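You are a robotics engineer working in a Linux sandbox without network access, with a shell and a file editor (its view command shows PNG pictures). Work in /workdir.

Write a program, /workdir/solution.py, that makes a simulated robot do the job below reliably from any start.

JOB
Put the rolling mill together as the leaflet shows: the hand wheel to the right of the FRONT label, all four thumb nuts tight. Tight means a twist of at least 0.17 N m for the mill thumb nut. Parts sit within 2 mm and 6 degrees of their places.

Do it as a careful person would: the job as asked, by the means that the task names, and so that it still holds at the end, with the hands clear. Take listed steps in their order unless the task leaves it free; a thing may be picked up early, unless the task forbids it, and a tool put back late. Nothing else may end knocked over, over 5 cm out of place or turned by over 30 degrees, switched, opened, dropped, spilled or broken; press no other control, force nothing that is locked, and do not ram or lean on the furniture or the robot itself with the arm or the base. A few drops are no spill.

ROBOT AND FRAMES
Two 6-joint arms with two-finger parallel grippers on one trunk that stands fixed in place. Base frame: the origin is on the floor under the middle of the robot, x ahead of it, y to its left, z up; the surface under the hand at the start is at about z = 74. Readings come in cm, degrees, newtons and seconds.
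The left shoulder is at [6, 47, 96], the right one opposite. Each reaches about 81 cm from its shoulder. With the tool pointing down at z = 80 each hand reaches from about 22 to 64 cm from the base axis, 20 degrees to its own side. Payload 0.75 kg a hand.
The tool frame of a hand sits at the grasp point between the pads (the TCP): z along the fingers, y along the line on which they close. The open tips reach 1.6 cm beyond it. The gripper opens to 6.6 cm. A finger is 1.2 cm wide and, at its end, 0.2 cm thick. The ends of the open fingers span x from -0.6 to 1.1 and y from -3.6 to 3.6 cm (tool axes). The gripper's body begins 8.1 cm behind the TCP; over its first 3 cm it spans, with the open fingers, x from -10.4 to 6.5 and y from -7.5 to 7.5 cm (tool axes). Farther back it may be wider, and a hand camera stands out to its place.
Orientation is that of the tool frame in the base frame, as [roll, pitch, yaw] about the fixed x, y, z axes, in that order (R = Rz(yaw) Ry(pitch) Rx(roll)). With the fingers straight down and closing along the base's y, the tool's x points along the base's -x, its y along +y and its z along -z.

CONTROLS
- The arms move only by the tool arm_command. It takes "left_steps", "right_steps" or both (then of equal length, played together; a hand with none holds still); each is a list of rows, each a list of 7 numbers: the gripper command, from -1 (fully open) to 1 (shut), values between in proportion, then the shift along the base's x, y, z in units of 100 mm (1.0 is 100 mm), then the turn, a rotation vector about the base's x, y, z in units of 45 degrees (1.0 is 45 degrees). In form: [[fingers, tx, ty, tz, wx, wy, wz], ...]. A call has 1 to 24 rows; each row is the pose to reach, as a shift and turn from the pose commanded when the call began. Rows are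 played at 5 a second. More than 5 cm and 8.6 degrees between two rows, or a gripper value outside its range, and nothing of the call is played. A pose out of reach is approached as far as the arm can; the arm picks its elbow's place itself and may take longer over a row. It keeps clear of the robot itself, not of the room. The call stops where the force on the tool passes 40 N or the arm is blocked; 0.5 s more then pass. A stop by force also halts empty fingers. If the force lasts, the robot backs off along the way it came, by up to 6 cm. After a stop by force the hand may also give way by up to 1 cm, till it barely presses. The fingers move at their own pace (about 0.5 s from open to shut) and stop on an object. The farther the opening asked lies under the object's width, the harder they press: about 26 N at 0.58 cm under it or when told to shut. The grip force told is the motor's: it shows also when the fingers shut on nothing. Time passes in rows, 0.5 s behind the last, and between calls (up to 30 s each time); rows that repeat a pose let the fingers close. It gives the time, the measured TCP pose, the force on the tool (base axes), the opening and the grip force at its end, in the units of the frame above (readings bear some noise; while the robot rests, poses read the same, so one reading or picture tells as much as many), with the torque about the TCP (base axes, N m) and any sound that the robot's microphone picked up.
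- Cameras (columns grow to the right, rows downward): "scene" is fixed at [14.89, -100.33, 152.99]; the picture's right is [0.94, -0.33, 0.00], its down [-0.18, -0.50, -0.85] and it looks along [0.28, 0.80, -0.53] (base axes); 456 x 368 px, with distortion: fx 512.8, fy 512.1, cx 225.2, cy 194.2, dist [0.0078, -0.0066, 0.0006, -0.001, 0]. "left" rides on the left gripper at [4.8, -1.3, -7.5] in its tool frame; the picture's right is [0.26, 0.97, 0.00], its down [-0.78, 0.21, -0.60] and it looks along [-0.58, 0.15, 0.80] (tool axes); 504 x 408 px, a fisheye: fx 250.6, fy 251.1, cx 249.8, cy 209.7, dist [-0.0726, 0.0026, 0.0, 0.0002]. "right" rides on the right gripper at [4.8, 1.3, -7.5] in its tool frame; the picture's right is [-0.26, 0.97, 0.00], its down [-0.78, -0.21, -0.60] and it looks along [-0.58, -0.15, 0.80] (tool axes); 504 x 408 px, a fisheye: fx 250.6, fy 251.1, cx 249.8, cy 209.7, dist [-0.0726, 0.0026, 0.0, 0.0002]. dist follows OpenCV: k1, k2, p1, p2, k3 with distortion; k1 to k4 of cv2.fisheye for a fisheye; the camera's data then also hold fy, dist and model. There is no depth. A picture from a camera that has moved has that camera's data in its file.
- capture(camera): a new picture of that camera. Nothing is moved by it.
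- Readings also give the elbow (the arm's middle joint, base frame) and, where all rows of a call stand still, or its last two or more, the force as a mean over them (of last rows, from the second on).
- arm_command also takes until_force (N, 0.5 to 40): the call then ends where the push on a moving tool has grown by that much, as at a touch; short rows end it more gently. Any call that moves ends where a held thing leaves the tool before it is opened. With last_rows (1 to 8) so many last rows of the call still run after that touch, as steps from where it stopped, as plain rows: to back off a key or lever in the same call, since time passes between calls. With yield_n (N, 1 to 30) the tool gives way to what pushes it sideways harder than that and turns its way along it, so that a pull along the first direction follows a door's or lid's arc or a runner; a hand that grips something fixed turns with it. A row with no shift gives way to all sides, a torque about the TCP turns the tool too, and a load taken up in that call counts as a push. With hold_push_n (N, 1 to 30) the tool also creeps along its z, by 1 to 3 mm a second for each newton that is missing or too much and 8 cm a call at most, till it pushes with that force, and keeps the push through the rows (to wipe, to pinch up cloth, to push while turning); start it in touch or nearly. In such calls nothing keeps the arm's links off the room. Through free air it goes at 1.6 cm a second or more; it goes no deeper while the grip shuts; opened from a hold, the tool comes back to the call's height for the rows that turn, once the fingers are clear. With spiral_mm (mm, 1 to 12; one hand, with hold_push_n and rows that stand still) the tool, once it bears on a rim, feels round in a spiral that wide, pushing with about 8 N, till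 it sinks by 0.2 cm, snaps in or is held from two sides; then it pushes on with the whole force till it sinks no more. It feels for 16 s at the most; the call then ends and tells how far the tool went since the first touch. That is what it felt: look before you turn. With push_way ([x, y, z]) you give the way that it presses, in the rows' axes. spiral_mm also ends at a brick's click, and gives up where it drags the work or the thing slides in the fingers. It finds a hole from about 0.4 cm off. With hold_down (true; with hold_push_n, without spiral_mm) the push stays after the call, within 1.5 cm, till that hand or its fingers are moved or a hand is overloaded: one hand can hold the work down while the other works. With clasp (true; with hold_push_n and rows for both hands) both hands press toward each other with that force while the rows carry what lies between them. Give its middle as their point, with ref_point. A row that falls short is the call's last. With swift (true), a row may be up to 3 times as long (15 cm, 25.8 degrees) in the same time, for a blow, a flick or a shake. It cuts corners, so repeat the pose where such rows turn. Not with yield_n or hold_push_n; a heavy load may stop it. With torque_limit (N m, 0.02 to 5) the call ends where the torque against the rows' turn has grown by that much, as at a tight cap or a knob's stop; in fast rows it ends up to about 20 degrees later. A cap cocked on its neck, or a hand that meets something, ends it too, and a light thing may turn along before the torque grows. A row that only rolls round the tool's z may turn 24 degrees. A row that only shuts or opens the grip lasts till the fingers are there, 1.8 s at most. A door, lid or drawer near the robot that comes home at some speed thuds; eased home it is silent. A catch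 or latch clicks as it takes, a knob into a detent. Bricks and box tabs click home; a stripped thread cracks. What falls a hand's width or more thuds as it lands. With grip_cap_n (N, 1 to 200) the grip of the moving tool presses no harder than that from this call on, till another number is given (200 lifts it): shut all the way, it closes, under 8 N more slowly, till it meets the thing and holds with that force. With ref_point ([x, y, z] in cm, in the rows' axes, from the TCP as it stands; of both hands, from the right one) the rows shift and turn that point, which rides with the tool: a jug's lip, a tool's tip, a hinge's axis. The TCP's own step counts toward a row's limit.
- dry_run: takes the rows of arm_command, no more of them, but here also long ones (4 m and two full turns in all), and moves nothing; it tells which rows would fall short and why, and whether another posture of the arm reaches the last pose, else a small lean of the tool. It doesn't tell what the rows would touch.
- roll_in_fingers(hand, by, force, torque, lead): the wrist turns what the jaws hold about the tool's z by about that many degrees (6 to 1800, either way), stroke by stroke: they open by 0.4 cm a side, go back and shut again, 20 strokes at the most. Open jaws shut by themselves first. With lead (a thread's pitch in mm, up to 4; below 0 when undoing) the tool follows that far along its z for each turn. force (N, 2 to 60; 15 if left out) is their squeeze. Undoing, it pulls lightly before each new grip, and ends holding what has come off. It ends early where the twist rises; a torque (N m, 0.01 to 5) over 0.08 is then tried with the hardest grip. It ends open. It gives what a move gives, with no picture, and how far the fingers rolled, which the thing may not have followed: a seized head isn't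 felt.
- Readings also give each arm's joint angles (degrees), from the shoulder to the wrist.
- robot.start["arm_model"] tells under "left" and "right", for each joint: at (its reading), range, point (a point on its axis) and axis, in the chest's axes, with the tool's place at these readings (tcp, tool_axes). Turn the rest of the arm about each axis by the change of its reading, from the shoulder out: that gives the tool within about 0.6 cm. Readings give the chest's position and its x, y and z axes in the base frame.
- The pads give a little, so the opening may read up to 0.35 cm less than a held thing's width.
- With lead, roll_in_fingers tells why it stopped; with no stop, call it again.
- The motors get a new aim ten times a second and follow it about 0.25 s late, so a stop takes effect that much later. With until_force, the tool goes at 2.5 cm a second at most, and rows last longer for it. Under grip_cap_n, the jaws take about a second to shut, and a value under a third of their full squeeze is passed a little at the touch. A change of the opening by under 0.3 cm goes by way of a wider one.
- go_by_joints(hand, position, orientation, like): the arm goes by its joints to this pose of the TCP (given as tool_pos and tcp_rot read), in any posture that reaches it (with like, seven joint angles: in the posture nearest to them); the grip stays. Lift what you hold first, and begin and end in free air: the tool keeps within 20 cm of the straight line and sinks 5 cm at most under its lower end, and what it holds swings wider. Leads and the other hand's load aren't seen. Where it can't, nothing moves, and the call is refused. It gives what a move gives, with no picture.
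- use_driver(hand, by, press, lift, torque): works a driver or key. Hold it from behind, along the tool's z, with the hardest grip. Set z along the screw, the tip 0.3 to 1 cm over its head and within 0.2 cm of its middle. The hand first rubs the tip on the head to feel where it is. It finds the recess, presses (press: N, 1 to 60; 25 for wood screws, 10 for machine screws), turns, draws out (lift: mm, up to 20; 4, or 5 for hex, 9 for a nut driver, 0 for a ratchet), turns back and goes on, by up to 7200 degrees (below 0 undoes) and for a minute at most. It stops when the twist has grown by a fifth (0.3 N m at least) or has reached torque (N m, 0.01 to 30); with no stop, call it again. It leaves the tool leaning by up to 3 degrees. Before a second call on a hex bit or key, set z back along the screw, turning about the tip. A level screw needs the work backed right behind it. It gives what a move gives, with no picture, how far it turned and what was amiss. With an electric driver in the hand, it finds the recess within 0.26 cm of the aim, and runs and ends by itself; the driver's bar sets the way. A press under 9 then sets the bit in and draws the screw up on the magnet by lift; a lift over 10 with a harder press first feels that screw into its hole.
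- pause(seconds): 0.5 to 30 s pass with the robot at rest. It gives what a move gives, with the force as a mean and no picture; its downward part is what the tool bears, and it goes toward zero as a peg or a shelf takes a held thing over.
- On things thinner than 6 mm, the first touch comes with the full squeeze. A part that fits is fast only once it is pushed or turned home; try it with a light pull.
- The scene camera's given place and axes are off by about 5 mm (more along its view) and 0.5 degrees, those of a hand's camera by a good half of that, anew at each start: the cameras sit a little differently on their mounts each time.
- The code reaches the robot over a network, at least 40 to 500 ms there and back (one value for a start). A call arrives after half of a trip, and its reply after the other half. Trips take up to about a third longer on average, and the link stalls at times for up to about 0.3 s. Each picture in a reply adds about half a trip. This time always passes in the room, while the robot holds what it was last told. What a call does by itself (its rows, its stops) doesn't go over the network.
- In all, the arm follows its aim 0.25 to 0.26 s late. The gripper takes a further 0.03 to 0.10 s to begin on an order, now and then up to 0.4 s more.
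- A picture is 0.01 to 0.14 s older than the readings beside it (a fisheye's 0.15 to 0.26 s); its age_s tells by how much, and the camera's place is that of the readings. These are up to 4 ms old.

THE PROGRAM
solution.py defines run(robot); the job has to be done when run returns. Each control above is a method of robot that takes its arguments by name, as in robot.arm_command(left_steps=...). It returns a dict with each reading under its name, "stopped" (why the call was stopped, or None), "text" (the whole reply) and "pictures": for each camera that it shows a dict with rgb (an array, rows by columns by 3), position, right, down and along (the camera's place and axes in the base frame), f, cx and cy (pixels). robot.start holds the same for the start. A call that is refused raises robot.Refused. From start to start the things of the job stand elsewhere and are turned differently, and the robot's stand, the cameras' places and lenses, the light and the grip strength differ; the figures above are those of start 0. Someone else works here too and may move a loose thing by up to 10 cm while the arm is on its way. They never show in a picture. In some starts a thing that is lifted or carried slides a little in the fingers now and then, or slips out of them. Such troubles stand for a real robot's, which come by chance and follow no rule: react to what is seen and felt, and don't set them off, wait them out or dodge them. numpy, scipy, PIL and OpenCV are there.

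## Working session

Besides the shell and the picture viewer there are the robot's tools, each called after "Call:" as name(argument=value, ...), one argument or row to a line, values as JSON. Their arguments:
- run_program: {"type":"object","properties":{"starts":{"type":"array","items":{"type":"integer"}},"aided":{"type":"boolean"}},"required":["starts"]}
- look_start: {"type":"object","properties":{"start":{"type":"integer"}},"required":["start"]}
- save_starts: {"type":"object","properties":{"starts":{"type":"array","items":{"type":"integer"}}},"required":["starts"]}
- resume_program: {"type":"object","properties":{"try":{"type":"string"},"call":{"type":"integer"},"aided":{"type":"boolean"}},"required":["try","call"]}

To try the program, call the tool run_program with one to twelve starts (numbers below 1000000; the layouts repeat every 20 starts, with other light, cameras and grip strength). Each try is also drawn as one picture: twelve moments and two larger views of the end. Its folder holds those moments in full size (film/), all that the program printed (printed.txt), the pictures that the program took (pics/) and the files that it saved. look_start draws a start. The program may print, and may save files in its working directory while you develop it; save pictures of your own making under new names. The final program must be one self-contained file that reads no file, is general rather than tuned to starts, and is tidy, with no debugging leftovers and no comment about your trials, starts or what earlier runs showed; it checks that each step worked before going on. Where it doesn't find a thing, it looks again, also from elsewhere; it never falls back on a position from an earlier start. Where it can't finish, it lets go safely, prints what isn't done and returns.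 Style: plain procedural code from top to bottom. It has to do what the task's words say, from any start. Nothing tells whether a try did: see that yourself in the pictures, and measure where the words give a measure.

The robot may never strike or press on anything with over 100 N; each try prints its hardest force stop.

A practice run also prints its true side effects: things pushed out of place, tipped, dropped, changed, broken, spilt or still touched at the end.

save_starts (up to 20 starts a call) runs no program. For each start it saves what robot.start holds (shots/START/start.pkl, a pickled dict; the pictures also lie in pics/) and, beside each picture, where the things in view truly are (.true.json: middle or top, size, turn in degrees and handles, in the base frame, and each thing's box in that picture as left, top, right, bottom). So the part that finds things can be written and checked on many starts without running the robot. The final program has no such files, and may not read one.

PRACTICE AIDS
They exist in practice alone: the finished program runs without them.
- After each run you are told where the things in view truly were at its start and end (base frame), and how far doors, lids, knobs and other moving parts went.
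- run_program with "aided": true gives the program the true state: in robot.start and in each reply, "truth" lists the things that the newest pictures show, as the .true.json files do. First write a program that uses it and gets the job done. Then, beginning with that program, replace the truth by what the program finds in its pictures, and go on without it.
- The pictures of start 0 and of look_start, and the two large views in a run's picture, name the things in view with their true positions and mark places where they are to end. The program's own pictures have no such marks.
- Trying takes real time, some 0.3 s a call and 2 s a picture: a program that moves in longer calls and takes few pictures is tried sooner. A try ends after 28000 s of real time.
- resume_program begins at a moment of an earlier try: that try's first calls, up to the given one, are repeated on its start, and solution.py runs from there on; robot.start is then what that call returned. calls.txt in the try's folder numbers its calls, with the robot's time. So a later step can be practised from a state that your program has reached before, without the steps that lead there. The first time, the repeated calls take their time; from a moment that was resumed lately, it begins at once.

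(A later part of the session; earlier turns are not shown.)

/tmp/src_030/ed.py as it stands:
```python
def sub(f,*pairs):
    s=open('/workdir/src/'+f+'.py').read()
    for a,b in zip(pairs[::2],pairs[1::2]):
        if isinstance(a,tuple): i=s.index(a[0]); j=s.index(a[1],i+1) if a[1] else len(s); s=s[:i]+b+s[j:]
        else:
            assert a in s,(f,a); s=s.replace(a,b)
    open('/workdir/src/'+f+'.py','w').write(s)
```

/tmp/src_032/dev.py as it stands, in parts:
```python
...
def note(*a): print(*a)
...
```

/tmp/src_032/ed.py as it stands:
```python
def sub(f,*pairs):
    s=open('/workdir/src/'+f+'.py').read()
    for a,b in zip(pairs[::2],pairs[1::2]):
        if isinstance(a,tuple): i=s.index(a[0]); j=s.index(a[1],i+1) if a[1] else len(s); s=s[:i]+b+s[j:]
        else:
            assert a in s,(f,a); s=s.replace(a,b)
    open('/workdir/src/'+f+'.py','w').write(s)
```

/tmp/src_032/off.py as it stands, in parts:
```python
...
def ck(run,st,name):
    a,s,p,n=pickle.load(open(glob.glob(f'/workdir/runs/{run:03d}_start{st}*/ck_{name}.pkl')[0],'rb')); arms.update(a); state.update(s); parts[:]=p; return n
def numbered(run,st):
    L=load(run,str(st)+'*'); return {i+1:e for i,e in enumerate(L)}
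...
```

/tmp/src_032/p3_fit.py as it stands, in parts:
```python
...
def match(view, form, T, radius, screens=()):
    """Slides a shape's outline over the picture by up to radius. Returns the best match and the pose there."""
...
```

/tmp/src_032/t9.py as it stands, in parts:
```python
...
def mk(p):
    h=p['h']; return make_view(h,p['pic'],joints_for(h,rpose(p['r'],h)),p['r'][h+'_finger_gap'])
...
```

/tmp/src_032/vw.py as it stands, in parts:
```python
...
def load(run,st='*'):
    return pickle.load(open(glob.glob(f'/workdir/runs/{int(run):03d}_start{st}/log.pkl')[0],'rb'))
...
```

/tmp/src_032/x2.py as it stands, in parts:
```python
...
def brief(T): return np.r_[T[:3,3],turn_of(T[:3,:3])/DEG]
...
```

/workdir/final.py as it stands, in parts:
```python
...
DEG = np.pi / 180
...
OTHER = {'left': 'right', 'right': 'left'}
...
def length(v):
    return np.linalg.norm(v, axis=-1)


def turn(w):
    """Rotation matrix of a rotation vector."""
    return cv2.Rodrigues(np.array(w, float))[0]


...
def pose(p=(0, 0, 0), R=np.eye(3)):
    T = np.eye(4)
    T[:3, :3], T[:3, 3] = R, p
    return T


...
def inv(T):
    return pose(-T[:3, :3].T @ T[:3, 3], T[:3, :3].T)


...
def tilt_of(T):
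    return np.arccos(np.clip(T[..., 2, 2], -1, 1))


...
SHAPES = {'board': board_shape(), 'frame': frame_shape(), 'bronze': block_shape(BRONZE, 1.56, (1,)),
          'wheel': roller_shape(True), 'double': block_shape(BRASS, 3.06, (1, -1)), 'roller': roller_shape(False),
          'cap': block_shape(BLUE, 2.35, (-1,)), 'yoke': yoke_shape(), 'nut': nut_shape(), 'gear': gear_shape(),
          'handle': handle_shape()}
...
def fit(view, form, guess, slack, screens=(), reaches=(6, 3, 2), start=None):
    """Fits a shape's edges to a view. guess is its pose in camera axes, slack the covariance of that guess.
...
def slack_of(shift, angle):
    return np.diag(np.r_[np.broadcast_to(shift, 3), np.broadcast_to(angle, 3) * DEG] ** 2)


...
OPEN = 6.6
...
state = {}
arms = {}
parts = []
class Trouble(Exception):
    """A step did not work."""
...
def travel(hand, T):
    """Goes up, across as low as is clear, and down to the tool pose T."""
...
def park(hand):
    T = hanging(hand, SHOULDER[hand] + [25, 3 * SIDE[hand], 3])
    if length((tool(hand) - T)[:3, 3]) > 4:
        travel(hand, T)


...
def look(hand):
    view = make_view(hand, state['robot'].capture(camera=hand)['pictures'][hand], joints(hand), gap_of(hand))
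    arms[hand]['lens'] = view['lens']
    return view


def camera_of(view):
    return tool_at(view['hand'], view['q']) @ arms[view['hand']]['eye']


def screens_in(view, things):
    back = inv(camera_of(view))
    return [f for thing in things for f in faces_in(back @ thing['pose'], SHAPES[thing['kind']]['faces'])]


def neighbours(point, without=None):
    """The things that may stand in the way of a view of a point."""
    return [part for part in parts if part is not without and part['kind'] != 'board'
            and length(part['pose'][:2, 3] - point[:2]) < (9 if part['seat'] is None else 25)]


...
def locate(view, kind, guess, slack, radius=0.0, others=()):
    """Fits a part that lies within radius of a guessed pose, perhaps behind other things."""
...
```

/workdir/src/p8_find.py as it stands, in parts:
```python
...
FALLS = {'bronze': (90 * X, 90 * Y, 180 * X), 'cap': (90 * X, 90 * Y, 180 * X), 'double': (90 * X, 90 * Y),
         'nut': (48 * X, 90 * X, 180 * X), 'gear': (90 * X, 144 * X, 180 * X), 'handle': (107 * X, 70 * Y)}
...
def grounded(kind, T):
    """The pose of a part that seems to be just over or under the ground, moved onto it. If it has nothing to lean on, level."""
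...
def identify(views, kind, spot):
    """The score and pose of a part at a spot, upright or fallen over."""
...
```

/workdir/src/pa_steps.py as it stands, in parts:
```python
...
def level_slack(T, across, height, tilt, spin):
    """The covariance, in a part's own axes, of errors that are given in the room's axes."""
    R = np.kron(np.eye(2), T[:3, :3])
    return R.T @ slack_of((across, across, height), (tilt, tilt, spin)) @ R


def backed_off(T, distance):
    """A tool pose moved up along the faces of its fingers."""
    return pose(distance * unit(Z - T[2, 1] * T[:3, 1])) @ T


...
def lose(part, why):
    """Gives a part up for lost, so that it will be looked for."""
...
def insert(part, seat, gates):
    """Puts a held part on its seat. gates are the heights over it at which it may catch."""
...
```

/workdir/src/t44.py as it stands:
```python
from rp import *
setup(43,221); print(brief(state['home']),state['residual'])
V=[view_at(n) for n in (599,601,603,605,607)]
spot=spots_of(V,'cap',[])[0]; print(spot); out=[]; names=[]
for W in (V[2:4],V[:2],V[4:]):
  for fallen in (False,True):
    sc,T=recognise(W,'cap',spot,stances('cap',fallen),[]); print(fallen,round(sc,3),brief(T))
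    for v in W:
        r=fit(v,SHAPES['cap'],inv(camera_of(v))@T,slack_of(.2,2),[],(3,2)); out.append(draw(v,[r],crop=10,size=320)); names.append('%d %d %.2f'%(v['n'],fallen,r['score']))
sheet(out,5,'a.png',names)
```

View /workdir/v/a.png

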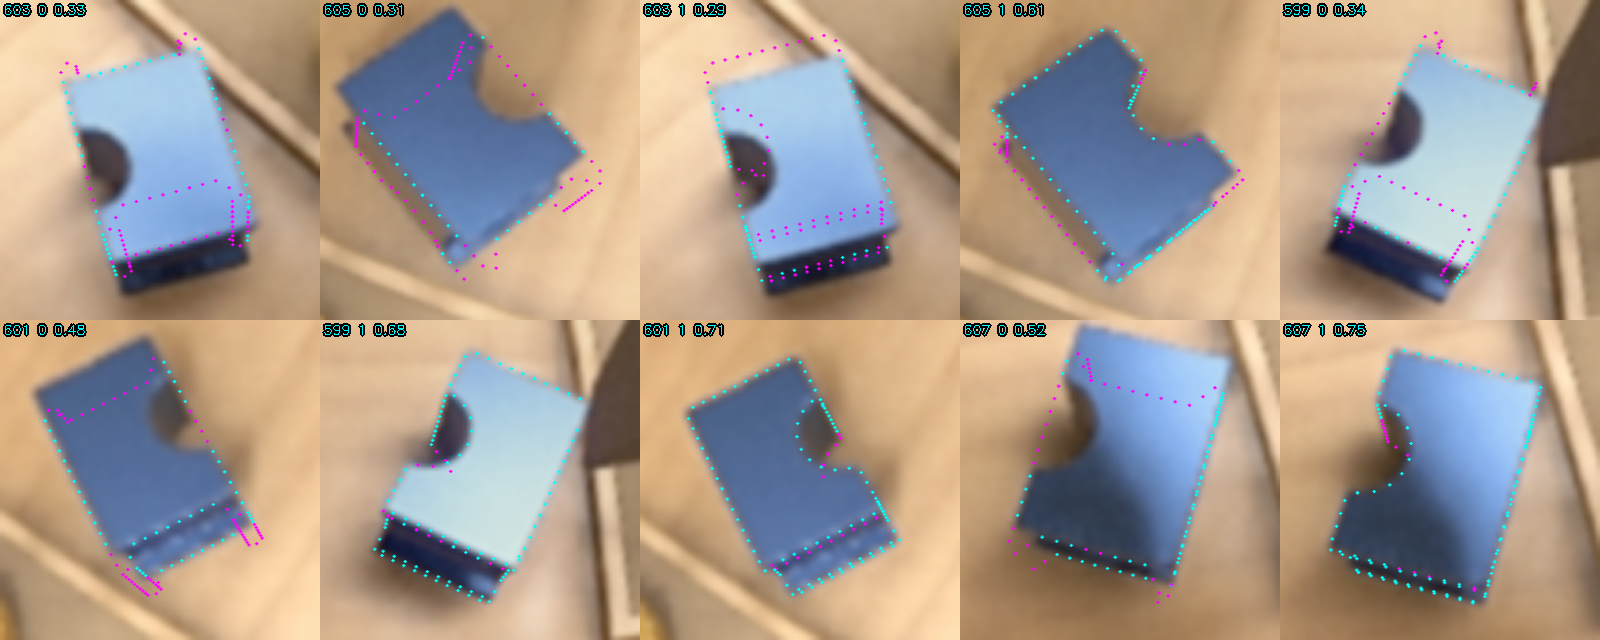

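```bash
cd /workdir/src; export OMP_NUM_THREADS=1 OPENBLAS_NUM_THREADS=1; sed -n 120,160p p3_fit.py; grep -n "refine_over\|identify(" p*.py | cut -c1-150; cat > t45.py <<'E'
# all logged picks: does a fresh identification from the pick view beat the fit?
from off import *
import re,time
for d in sorted(glob.glob('/workdir/runs/03[89]_start*')+glob.glob('/workdir/runs/042_start*'))[int(sys.argv[1])::2]:
    run,st=int(d.split('/')[-1][:3]),int(d.split('start')[-1])
    if not glob.glob(d+'/ck_0.pkl'): continue
    ck(run,st,0); L=numbered(run,st); kind=None; out=[]; t=time.process_time(); n=0
    C=sorted((pickle.load(open(f,'rb'))[3],f.split('ck_')[-1][:-4]) for f in glob.glob(d+'/ck_*.pkl'))
    for l in open(d+'/out.txt'):
        m=re.match(r'\[(\d+) \d+s\] plan (\w+)',l)
        if m: kind=m[2]
        m=re.match(r'\[(\d+) \d+s\]   pick (\S+) \[(.*?)\]',l)
        if m and kind in FALLS and 0.22<float(m[2])<0.56:
            k=int(m[1]); b=np.array(m[3].split(),float); T=pose(b[:3],turn(b[3:]*DEG)); ck(run,st,[c for c in C if c[0]<=k][-1][1])
            parts[:]=[p for p in parts if p['seat'] is not None or p['kind']=='board' or length((p['pose']-T)[:3,3])>2.5 and p['kind']!=kind]
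            state['last seen']={kind:T}; sc,U=identify([mk(L[k])],kind,T[:3,3]); n+=1
            if sc>float(m[2])+0.04 or abs(tilt_of(U)-tilt_of(T))>.5: out.append('%d %s %s>%.2f t%.0f>%.0f'%(k,kind,m[2],sc,tilt_of(T)/DEG,tilt_of(U)/DEG))
    print(run,st,n,'%.0fs'%(time.process_time()-t),out,flush=True)
E
(python3 t45.py 0 > /tmp/a0 2>&1 & python3 t45.py 1 > /tmp/a1 2>&1; wait); cat /tmp/a0 /tmp/a1
```

```text
def edge_maps(view):
    """How much of an edge the picture has at each pixel, for eight directions."""
    if 'maps' not in view:
        gx, gy = view['gx'].astype(np.float32), view['gy'].astype(np.float32)
        xx, xy, yy = (cv2.transform(product, np.ones((1, 3))) for product in (gx * gx, gx * gy, gy * gy))
        angles = np.arange(8, dtype=np.float32) * np.pi / 8
        slopes = [abs(c * c * xx + 2 * c * s * xy + s * s * yy) for c, s in zip(np.cos(angles), np.sin(angles))]
        view['maps'] = [(255 * s / (s + 4 * view['floor'] ** 2 + 3 * slopes[k - 4])).astype(np.uint8)
                        for k, s in enumerate(slopes)]
    return view['maps']


def match(view, form, T, radius, screens=()):
    """Slides a shape's outline over the picture by up to radius. Returns the best match and the pose there."""
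    edges = visible_edges(view, form, T, view['fingers'] + list(screens))
    if len(edges['points']) < 8:
        return 0.0, T
    reach = int(min(view['lens']['f'] * radius / length(T[:3, 3]), 50)) + 1

    def patch(image, middle):
        return cv2.getRectSubPix(image, (2 * reach + 1,) * 2, middle, patchType=cv2.CV_32F) / 255

    total, stride = 0, len(edges['points']) // 150 + 1
    for pixel, normal, paint, rim, weight in zip(*(edges[k][::stride] for k in ('pixels', 'normals', 'paint', 'rim', 'weight'))):
        strength = patch(edge_maps(view)[round(heading(normal) * 8 / np.pi) % 8], pixel)
        if paint < STEEL:
            inside, outside = (patch(paint_map(view, paint), pixel + s * normal) for s in (-1.5, 2))
            strength *= 0.15 + 0.85 * (inside * (1 - 0.8 * outside) if rim else np.maximum(inside, outside))
        total += float(weight * stride) * strength
    _, best, _, where = cv2.minMaxLoc(total)
    sight = rays(view['lens'], project(view['lens'], T[:3, 3]) + where - reach)
    return best / (edges['weight'].sum() + 3), pose(sight * length(T[:3, 3]), T[:3, :3])


def slack_of(shift, angle):
    return np.diag(np.r_[np.broadcast_to(shift, 3), np.broadcast_to(angle, 3) * DEG] ** 2)


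p8_find.py:85:def refine_over(views, kind, T, slack, others):
p8_find.py:112:    return max((refine_over(views, kind, T, slack_of(0.6, 10), others) for _, T in tries), key=lambda t: t[0])
p8_find.py:147:def identify(views, kind, spot):
p8_find.py:203:            spots = sorted(spots, key=lambda spot: -identify(views, kind, spot)[0])[:missing(kind) + 2]
p8_find.py:211:            score, T = identify(near, kind, spot)
p8_find.py:319:    score, T = max((refine_over(views, kind, camera @ seen, slack_of(0.3, 6), others)
pa_steps.py:155:        score, T = refine_over(views, 'mill', max(tries, key=lambda t: t['score'])['pose'], slack_of(0.3, 1), ())
38 200 5 3s []
38 203 5 2s ['1060 gear 0.53>0.08 t0>92']
38 205 10 3s ['652 nut 0.44>0.48 t2>9']
39 204 3 1s []
39 208 3 2s []
39 210 9 4s []
39 212 5 3s []
42 209 6 5s ['1184 handle 0.24>0.30 t91>105']
42 214 2 2s []
42 216 6 3s ['81 bronze 0.47>0.52 t1>1']
38 201 11 5s ['1162 gear 0.49>0.29 t0>84', '1187 handle 0.46>0.58 t5>16']
38 206 6 3s ['133 nut 0.55>0.59 t1>10']
39 207 2 1s []
39 209 1 1s []
39 211 3 1s []
39 213 2 1s []
42 213 12 6s ['735 nut 0.47>0.54 t1>6']
42 215 12 10s ['1031 handle 0.23>0.36 t91>10', '1087 handle 0.32>0.35 t94>11', '1145 handle 0.31>0.39 t96>107', '1175 handle 0.31>0.30 t96>7']
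42 218 4 2s []
```

```bash
cd /workdir/src; export OMP_NUM_THREADS=1 OPENBLAS_NUM_THREADS=1; cat > /tmp/e.py <<'E'
import sys; sys.path.insert(0,'/workdir/src')
from ed import sub
sub('p8_find', '''    """Fits a part to several views in turn. Returns its pose and how well they bear it out."""
    scores = []
    for view in views + views:
        camera = camera_of(view)
        result = fit(view, SHAPES[kind], inv(camera) @ T, slack, screens_in(view, others),
                     (5, 3, 2) if len(scores) < len(views) else (2,))
        T, slack = camera @ result['pose'], result['slack'] + slack_of(0.1, 0.5)
''', '''    """Fits a part to several views in turn. Returns how well they bear it out, and its pose.

    Near views may disagree by many pixels, so the part is sought anew in each of them."""
    scores = []
    for view in views + views:
        camera, screens = camera_of(view), screens_in(view, others)
        seen = inv(camera) @ T
        near = length(seen[:3, 3]) < 25 and kind in FALLS
        starts = [seen, match(view, SHAPES[kind], seen, 0.6, screens)[1]] if near else [seen]
        reaches = (5, 3, 2) if near or len(scores) < len(views) else (2,)
        result = max((fit(view, SHAPES[kind], seen, slack, screens, reaches, start) for start in starts), key=lambda r: r['score'])
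        T, slack = camera @ result['pose'], result['slack'] + slack_of(0.2 if near else 0.1, 0.5)
''', '''def identify(views, kind, spot):
    """The score and pose of a part at a spot, upright or fallen over."""
    others = neighbours(spot)
''', '''def identify(views, kind, spot, itself=None):
    """The score and pose of a part at a spot, upright or fallen over."""
    others = neighbours(spot, itself)
''')
sub('pa_steps', '''def pick(part, hand, grip, width):
    park(OTHER[hand])
    arms[hand]['gap'] = OPEN
    travel(hand, backed_off(part['pose'] @ grip, 4.5))
    found = locate(look(hand), part['kind'], part['pose'], level_slack(part['pose'], 0.5, 0.15, 2, 5), 1.0,
                   neighbours(part['pose'][:3, 3], part))
    note('  pick %.2f' % found['score'], brief(found['pose']), brief(inv(part['pose']) @ found['pose']))  # dev
    if found['score'] < 0.22:
        lose(part, 'is not where it was')
    part.update(pose=found['pose'], taken=found['pose'])
''', '''def see_lying(part, view):
    """Corrects the pose of a loose part by a near view, and makes sure that it lies on the side that it seemed to."""
    kind, spot = part['kind'], part['pose'][:3, 3]
    found = locate(view, kind, part['pose'], level_slack(part['pose'], 0.5, 0.15, 2, 5), 1.0, neighbours(spot, part))
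    note('  pick %.2f' % found['score'], brief(found['pose']), brief(inv(part['pose']) @ found['pose']))  # dev
    if found['score'] < 0.22:
        lose(part, 'is not where it was')
    if kind in FALLS and found['score'] < 0.6:
        score, T = identify([view], kind, spot, part)
        if score > max(found['score'] + 0.1, 0.45):
            part['pose'] = grounded(kind, T)
            raise Trouble(f'the {kind} does not lie as it seemed to')
    part.update(pose=found['pose'], taken=found['pose'])


def pick(part, hand, grip, width):
    park(OTHER[hand])
    arms[hand]['gap'] = OPEN
    travel(hand, backed_off(part['pose'] @ grip, 4.5))
    see_lying(part, look(hand))
''')
E
python3 /tmp/e.py; python3 t44.py | tail -7; cat > t46.py <<'E'
# all logged closer looks, identified anew
from off import *
import re,time
for d in sorted(glob.glob('/workdir/runs/03[24589]_start*')+glob.glob('/workdir/runs/042_start*'))[int(sys.argv[1])::2]:
    run,st=int(d.split('/')[-1][:3]),int(d.split('start')[-1])
    if not glob.glob(d+'/ck_0.pkl'): continue
    L=None; out=[]
    C=sorted((pickle.load(open(f,'rb'))[3],f.split('ck_')[-1][:-4]) for f in glob.glob(d+'/ck_*.pkl'))
    for l in open(d+'/out.txt'):
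        m=re.match(r'\[(\d+) \d+s\] +find (\w+) True (\S+) \[(.*?)\]',l)
        if m and len(out)<9:
            L=L or numbered(run,st); kind=m[2]
            k=int(m[1]); b=np.array(m[4].split(),float); T=pose(b[:3],turn(b[3:]*DEG)); ck(run,st,([C[0]]+[c for c in C if c[0]<=k])[-1][1])
            parts[:]=[p for p in parts if p['seat'] is not None or p['kind']=='board' or length((p['pose']-T)[:3,3])>2.5 and p['kind']!=kind]
            state['last seen']={kind:T} if k>C[0][0] else {}; ks=[j for j in range(k-12,k+1) if L[j]['kind']=='pic'][-2:]
            sc,U=identify([mk(L[j]) for j in ks],kind,T[:3,3]+[.3,.3,0])
            out.append('%s %s>%.2f t%.0f>%.0f dz%.1f'%(kind,m[3],sc,tilt_of(T)/DEG,tilt_of(U)/DEG,(U-T)[2,3]))
    if out: print(run,st,'; '.join(out),flush=True)
E
(python3 t46.py 0 > /tmp/a0 2>&1 & python3 t46.py 1 > /tmp/a1 2>&1; wait); cat /tmp/a0 /tmp/a1
```

```text
[38.  35.6 76. ]
False 0.365 [ 37.8   35.76  74.66   3.95   0.15 151.82]
True 0.617 [ 37.99  35.74  75.33  88.71 -20.11 -23.93]
False 0.436 [ 37.88  35.68  74.45   2.72   4.6  150.85]
True 0.712 [ 38.    35.7   75.29  88.13 -21.68 -22.75]
False 0.521 [ 37.74  35.87  74.92  -0.65  -0.49 151.78]
True 0.747 [ 37.99  35.67  75.41  88.18 -22.52 -22.05]
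32 142 gear 0.4>0.48 t10>11 dz0.0
34 158 bronze 0.66>0.69 t0>0 dz0.0
34 166 yoke 0.12>0.29 t4>2 dz0.4; handle 0.24>0.38 t1>1 dz0.2; handle 0.02>0.03 t4>14 dz-0.2; yoke 0.16>0.15 t4>6 dz0.3; handle 0.3>0.32 t1>1 dz0.4; gear 0.22>0.25 t10>7 dz-0.2; gear 0.28>0.25 t16>14 dz0.0; gear 0.05>0.06 t1>7 dz0.1; yoke 0.24>0.18 t1>4 dz-0.5
35 166 gear 0.21>0.29 t10>16 dz-0.0; gear 0.1>0.12 t1>9 dz0.2; gear 0.32>0.34 t9>10 dz0.0; nut 0.11>0.16 t6>7 dz-0.0; nut 0.05>0.07 t3>17 dz0.3
39 204 gear 0.42>0.43 t16>15 dz0.0
39 208 gear 0.42>0.48 t0>0 dz-0.0
39 210 double 0.16>0.53 t23>19 dz0.0; double 0.26>0.58 t22>19 dz0.1; double 0.36>0.39 t91>90 dz0.0
42 209 gear 0.6>0.61 t0>0 dz0.0; nut 0.67>0.68 t1>0 dz-0.0; nut 0.71>0.72 t1>1 dz-0.0; bronze 0.57>0.59 t0>0 dz0.0; bronze 0.59>0.60 t0>0 dz0.0; double 0.59>0.63 t1>0 dz0.0; yoke 0.73>0.73 t0>0 dz0.0; nut 0.63>0.66 t2>2 dz0.1; gear 0.57>0.62 t0>0 dz0.0
42 214 gear 0.42>0.43 t15>15 dz-0.0; double 0.61>0.63 t1>1 dz0.0; nut 0.58>0.61 t4>3 dz0.1; nut 0.68>0.70 t1>2 dz0.0
42 216 gear 0.51>0.55 t0>0 dz-0.0; nut 0.5>0.58 t5>5 dz0.1
32 151 gear 0.47>0.49 t9>9 dz0.0
32 154 gear 0.51>0.54 t15>15 dz0.0
34 169 nut 0.02>0.02 t3>13 dz0.2; nut 0.04>0.07 t4>57 dz0.7; nut 0.01>0.02 t1>2 dz-0.1; nut 0.03>0.08 t4>90 dz1.0
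34 176 gear 0.56>0.62 t0>0 dz0.0
35 168 double 0.47>0.61 t13>17 dz-0.0
38 201 handle 0.2>0.58 t2>17 dz0.0; gear 0.05>0.13 t8>135 dz-0.5; gear 0.08>0.13 t2>9 dz-0.0
39 209 gear 0.61>0.63 t0>0 dz-0.0
39 211 gear 0.45>0.46 t9>9 dz0.0
39 213 wheel 0.49>0.16 t10>4 dz-0.5; cap 0.62>0.59 t3>2 dz0.1; cap 0.47>0.61 t13>0 dz0.1; cap 0.61>0.57 t2>2 dz-0.0; cap 0.61>0.53 t1>4 dz-0.1; cap 0.6>0.58 t1>1 dz-0.0; cap 0.52>0.58 t6>0 dz0.1; cap 0.6>0.57 t2>2 dz-0.0; cap 0.53>0.60 t6>0 dz0.1
42 213 nut 0.73>0.76 t1>1 dz0.0; wheel 0.57>0.15 t20>4 dz-0.4; double 0.62>0.62 t0>0 dz0.0; yoke 0.69>0.69 t0>0 dz0.0; yoke 0.69>0.69 t12>12 dz0.1; yoke 0.71>0.71 t7>7 dz0.0; yoke 0.67>0.67 t0>0 dz-0.0; nut 0.58>0.61 t6>3 dz0.1; gear 0.54>0.57 t0>0 dz-0.0
42 215 nut 0.69>0.71 t5>2 dz0.1; bronze 0.58>0.60 t0>0 dz0.0; wheel 0.59>0.16 t7>0 dz-0.7; cap 0.7>0.73 t0>0 dz-0.0; nut 0.63>0.64 t4>4 dz0.0; gear 0.61>0.64 t1>1 dz0.0; handle 0.43>0.42 t106>106 dz0.0; handle 0.22>0.32 t109>10 dz-2.0
42 218 nut 0.62>0.66 t4>2 dz0.1
```

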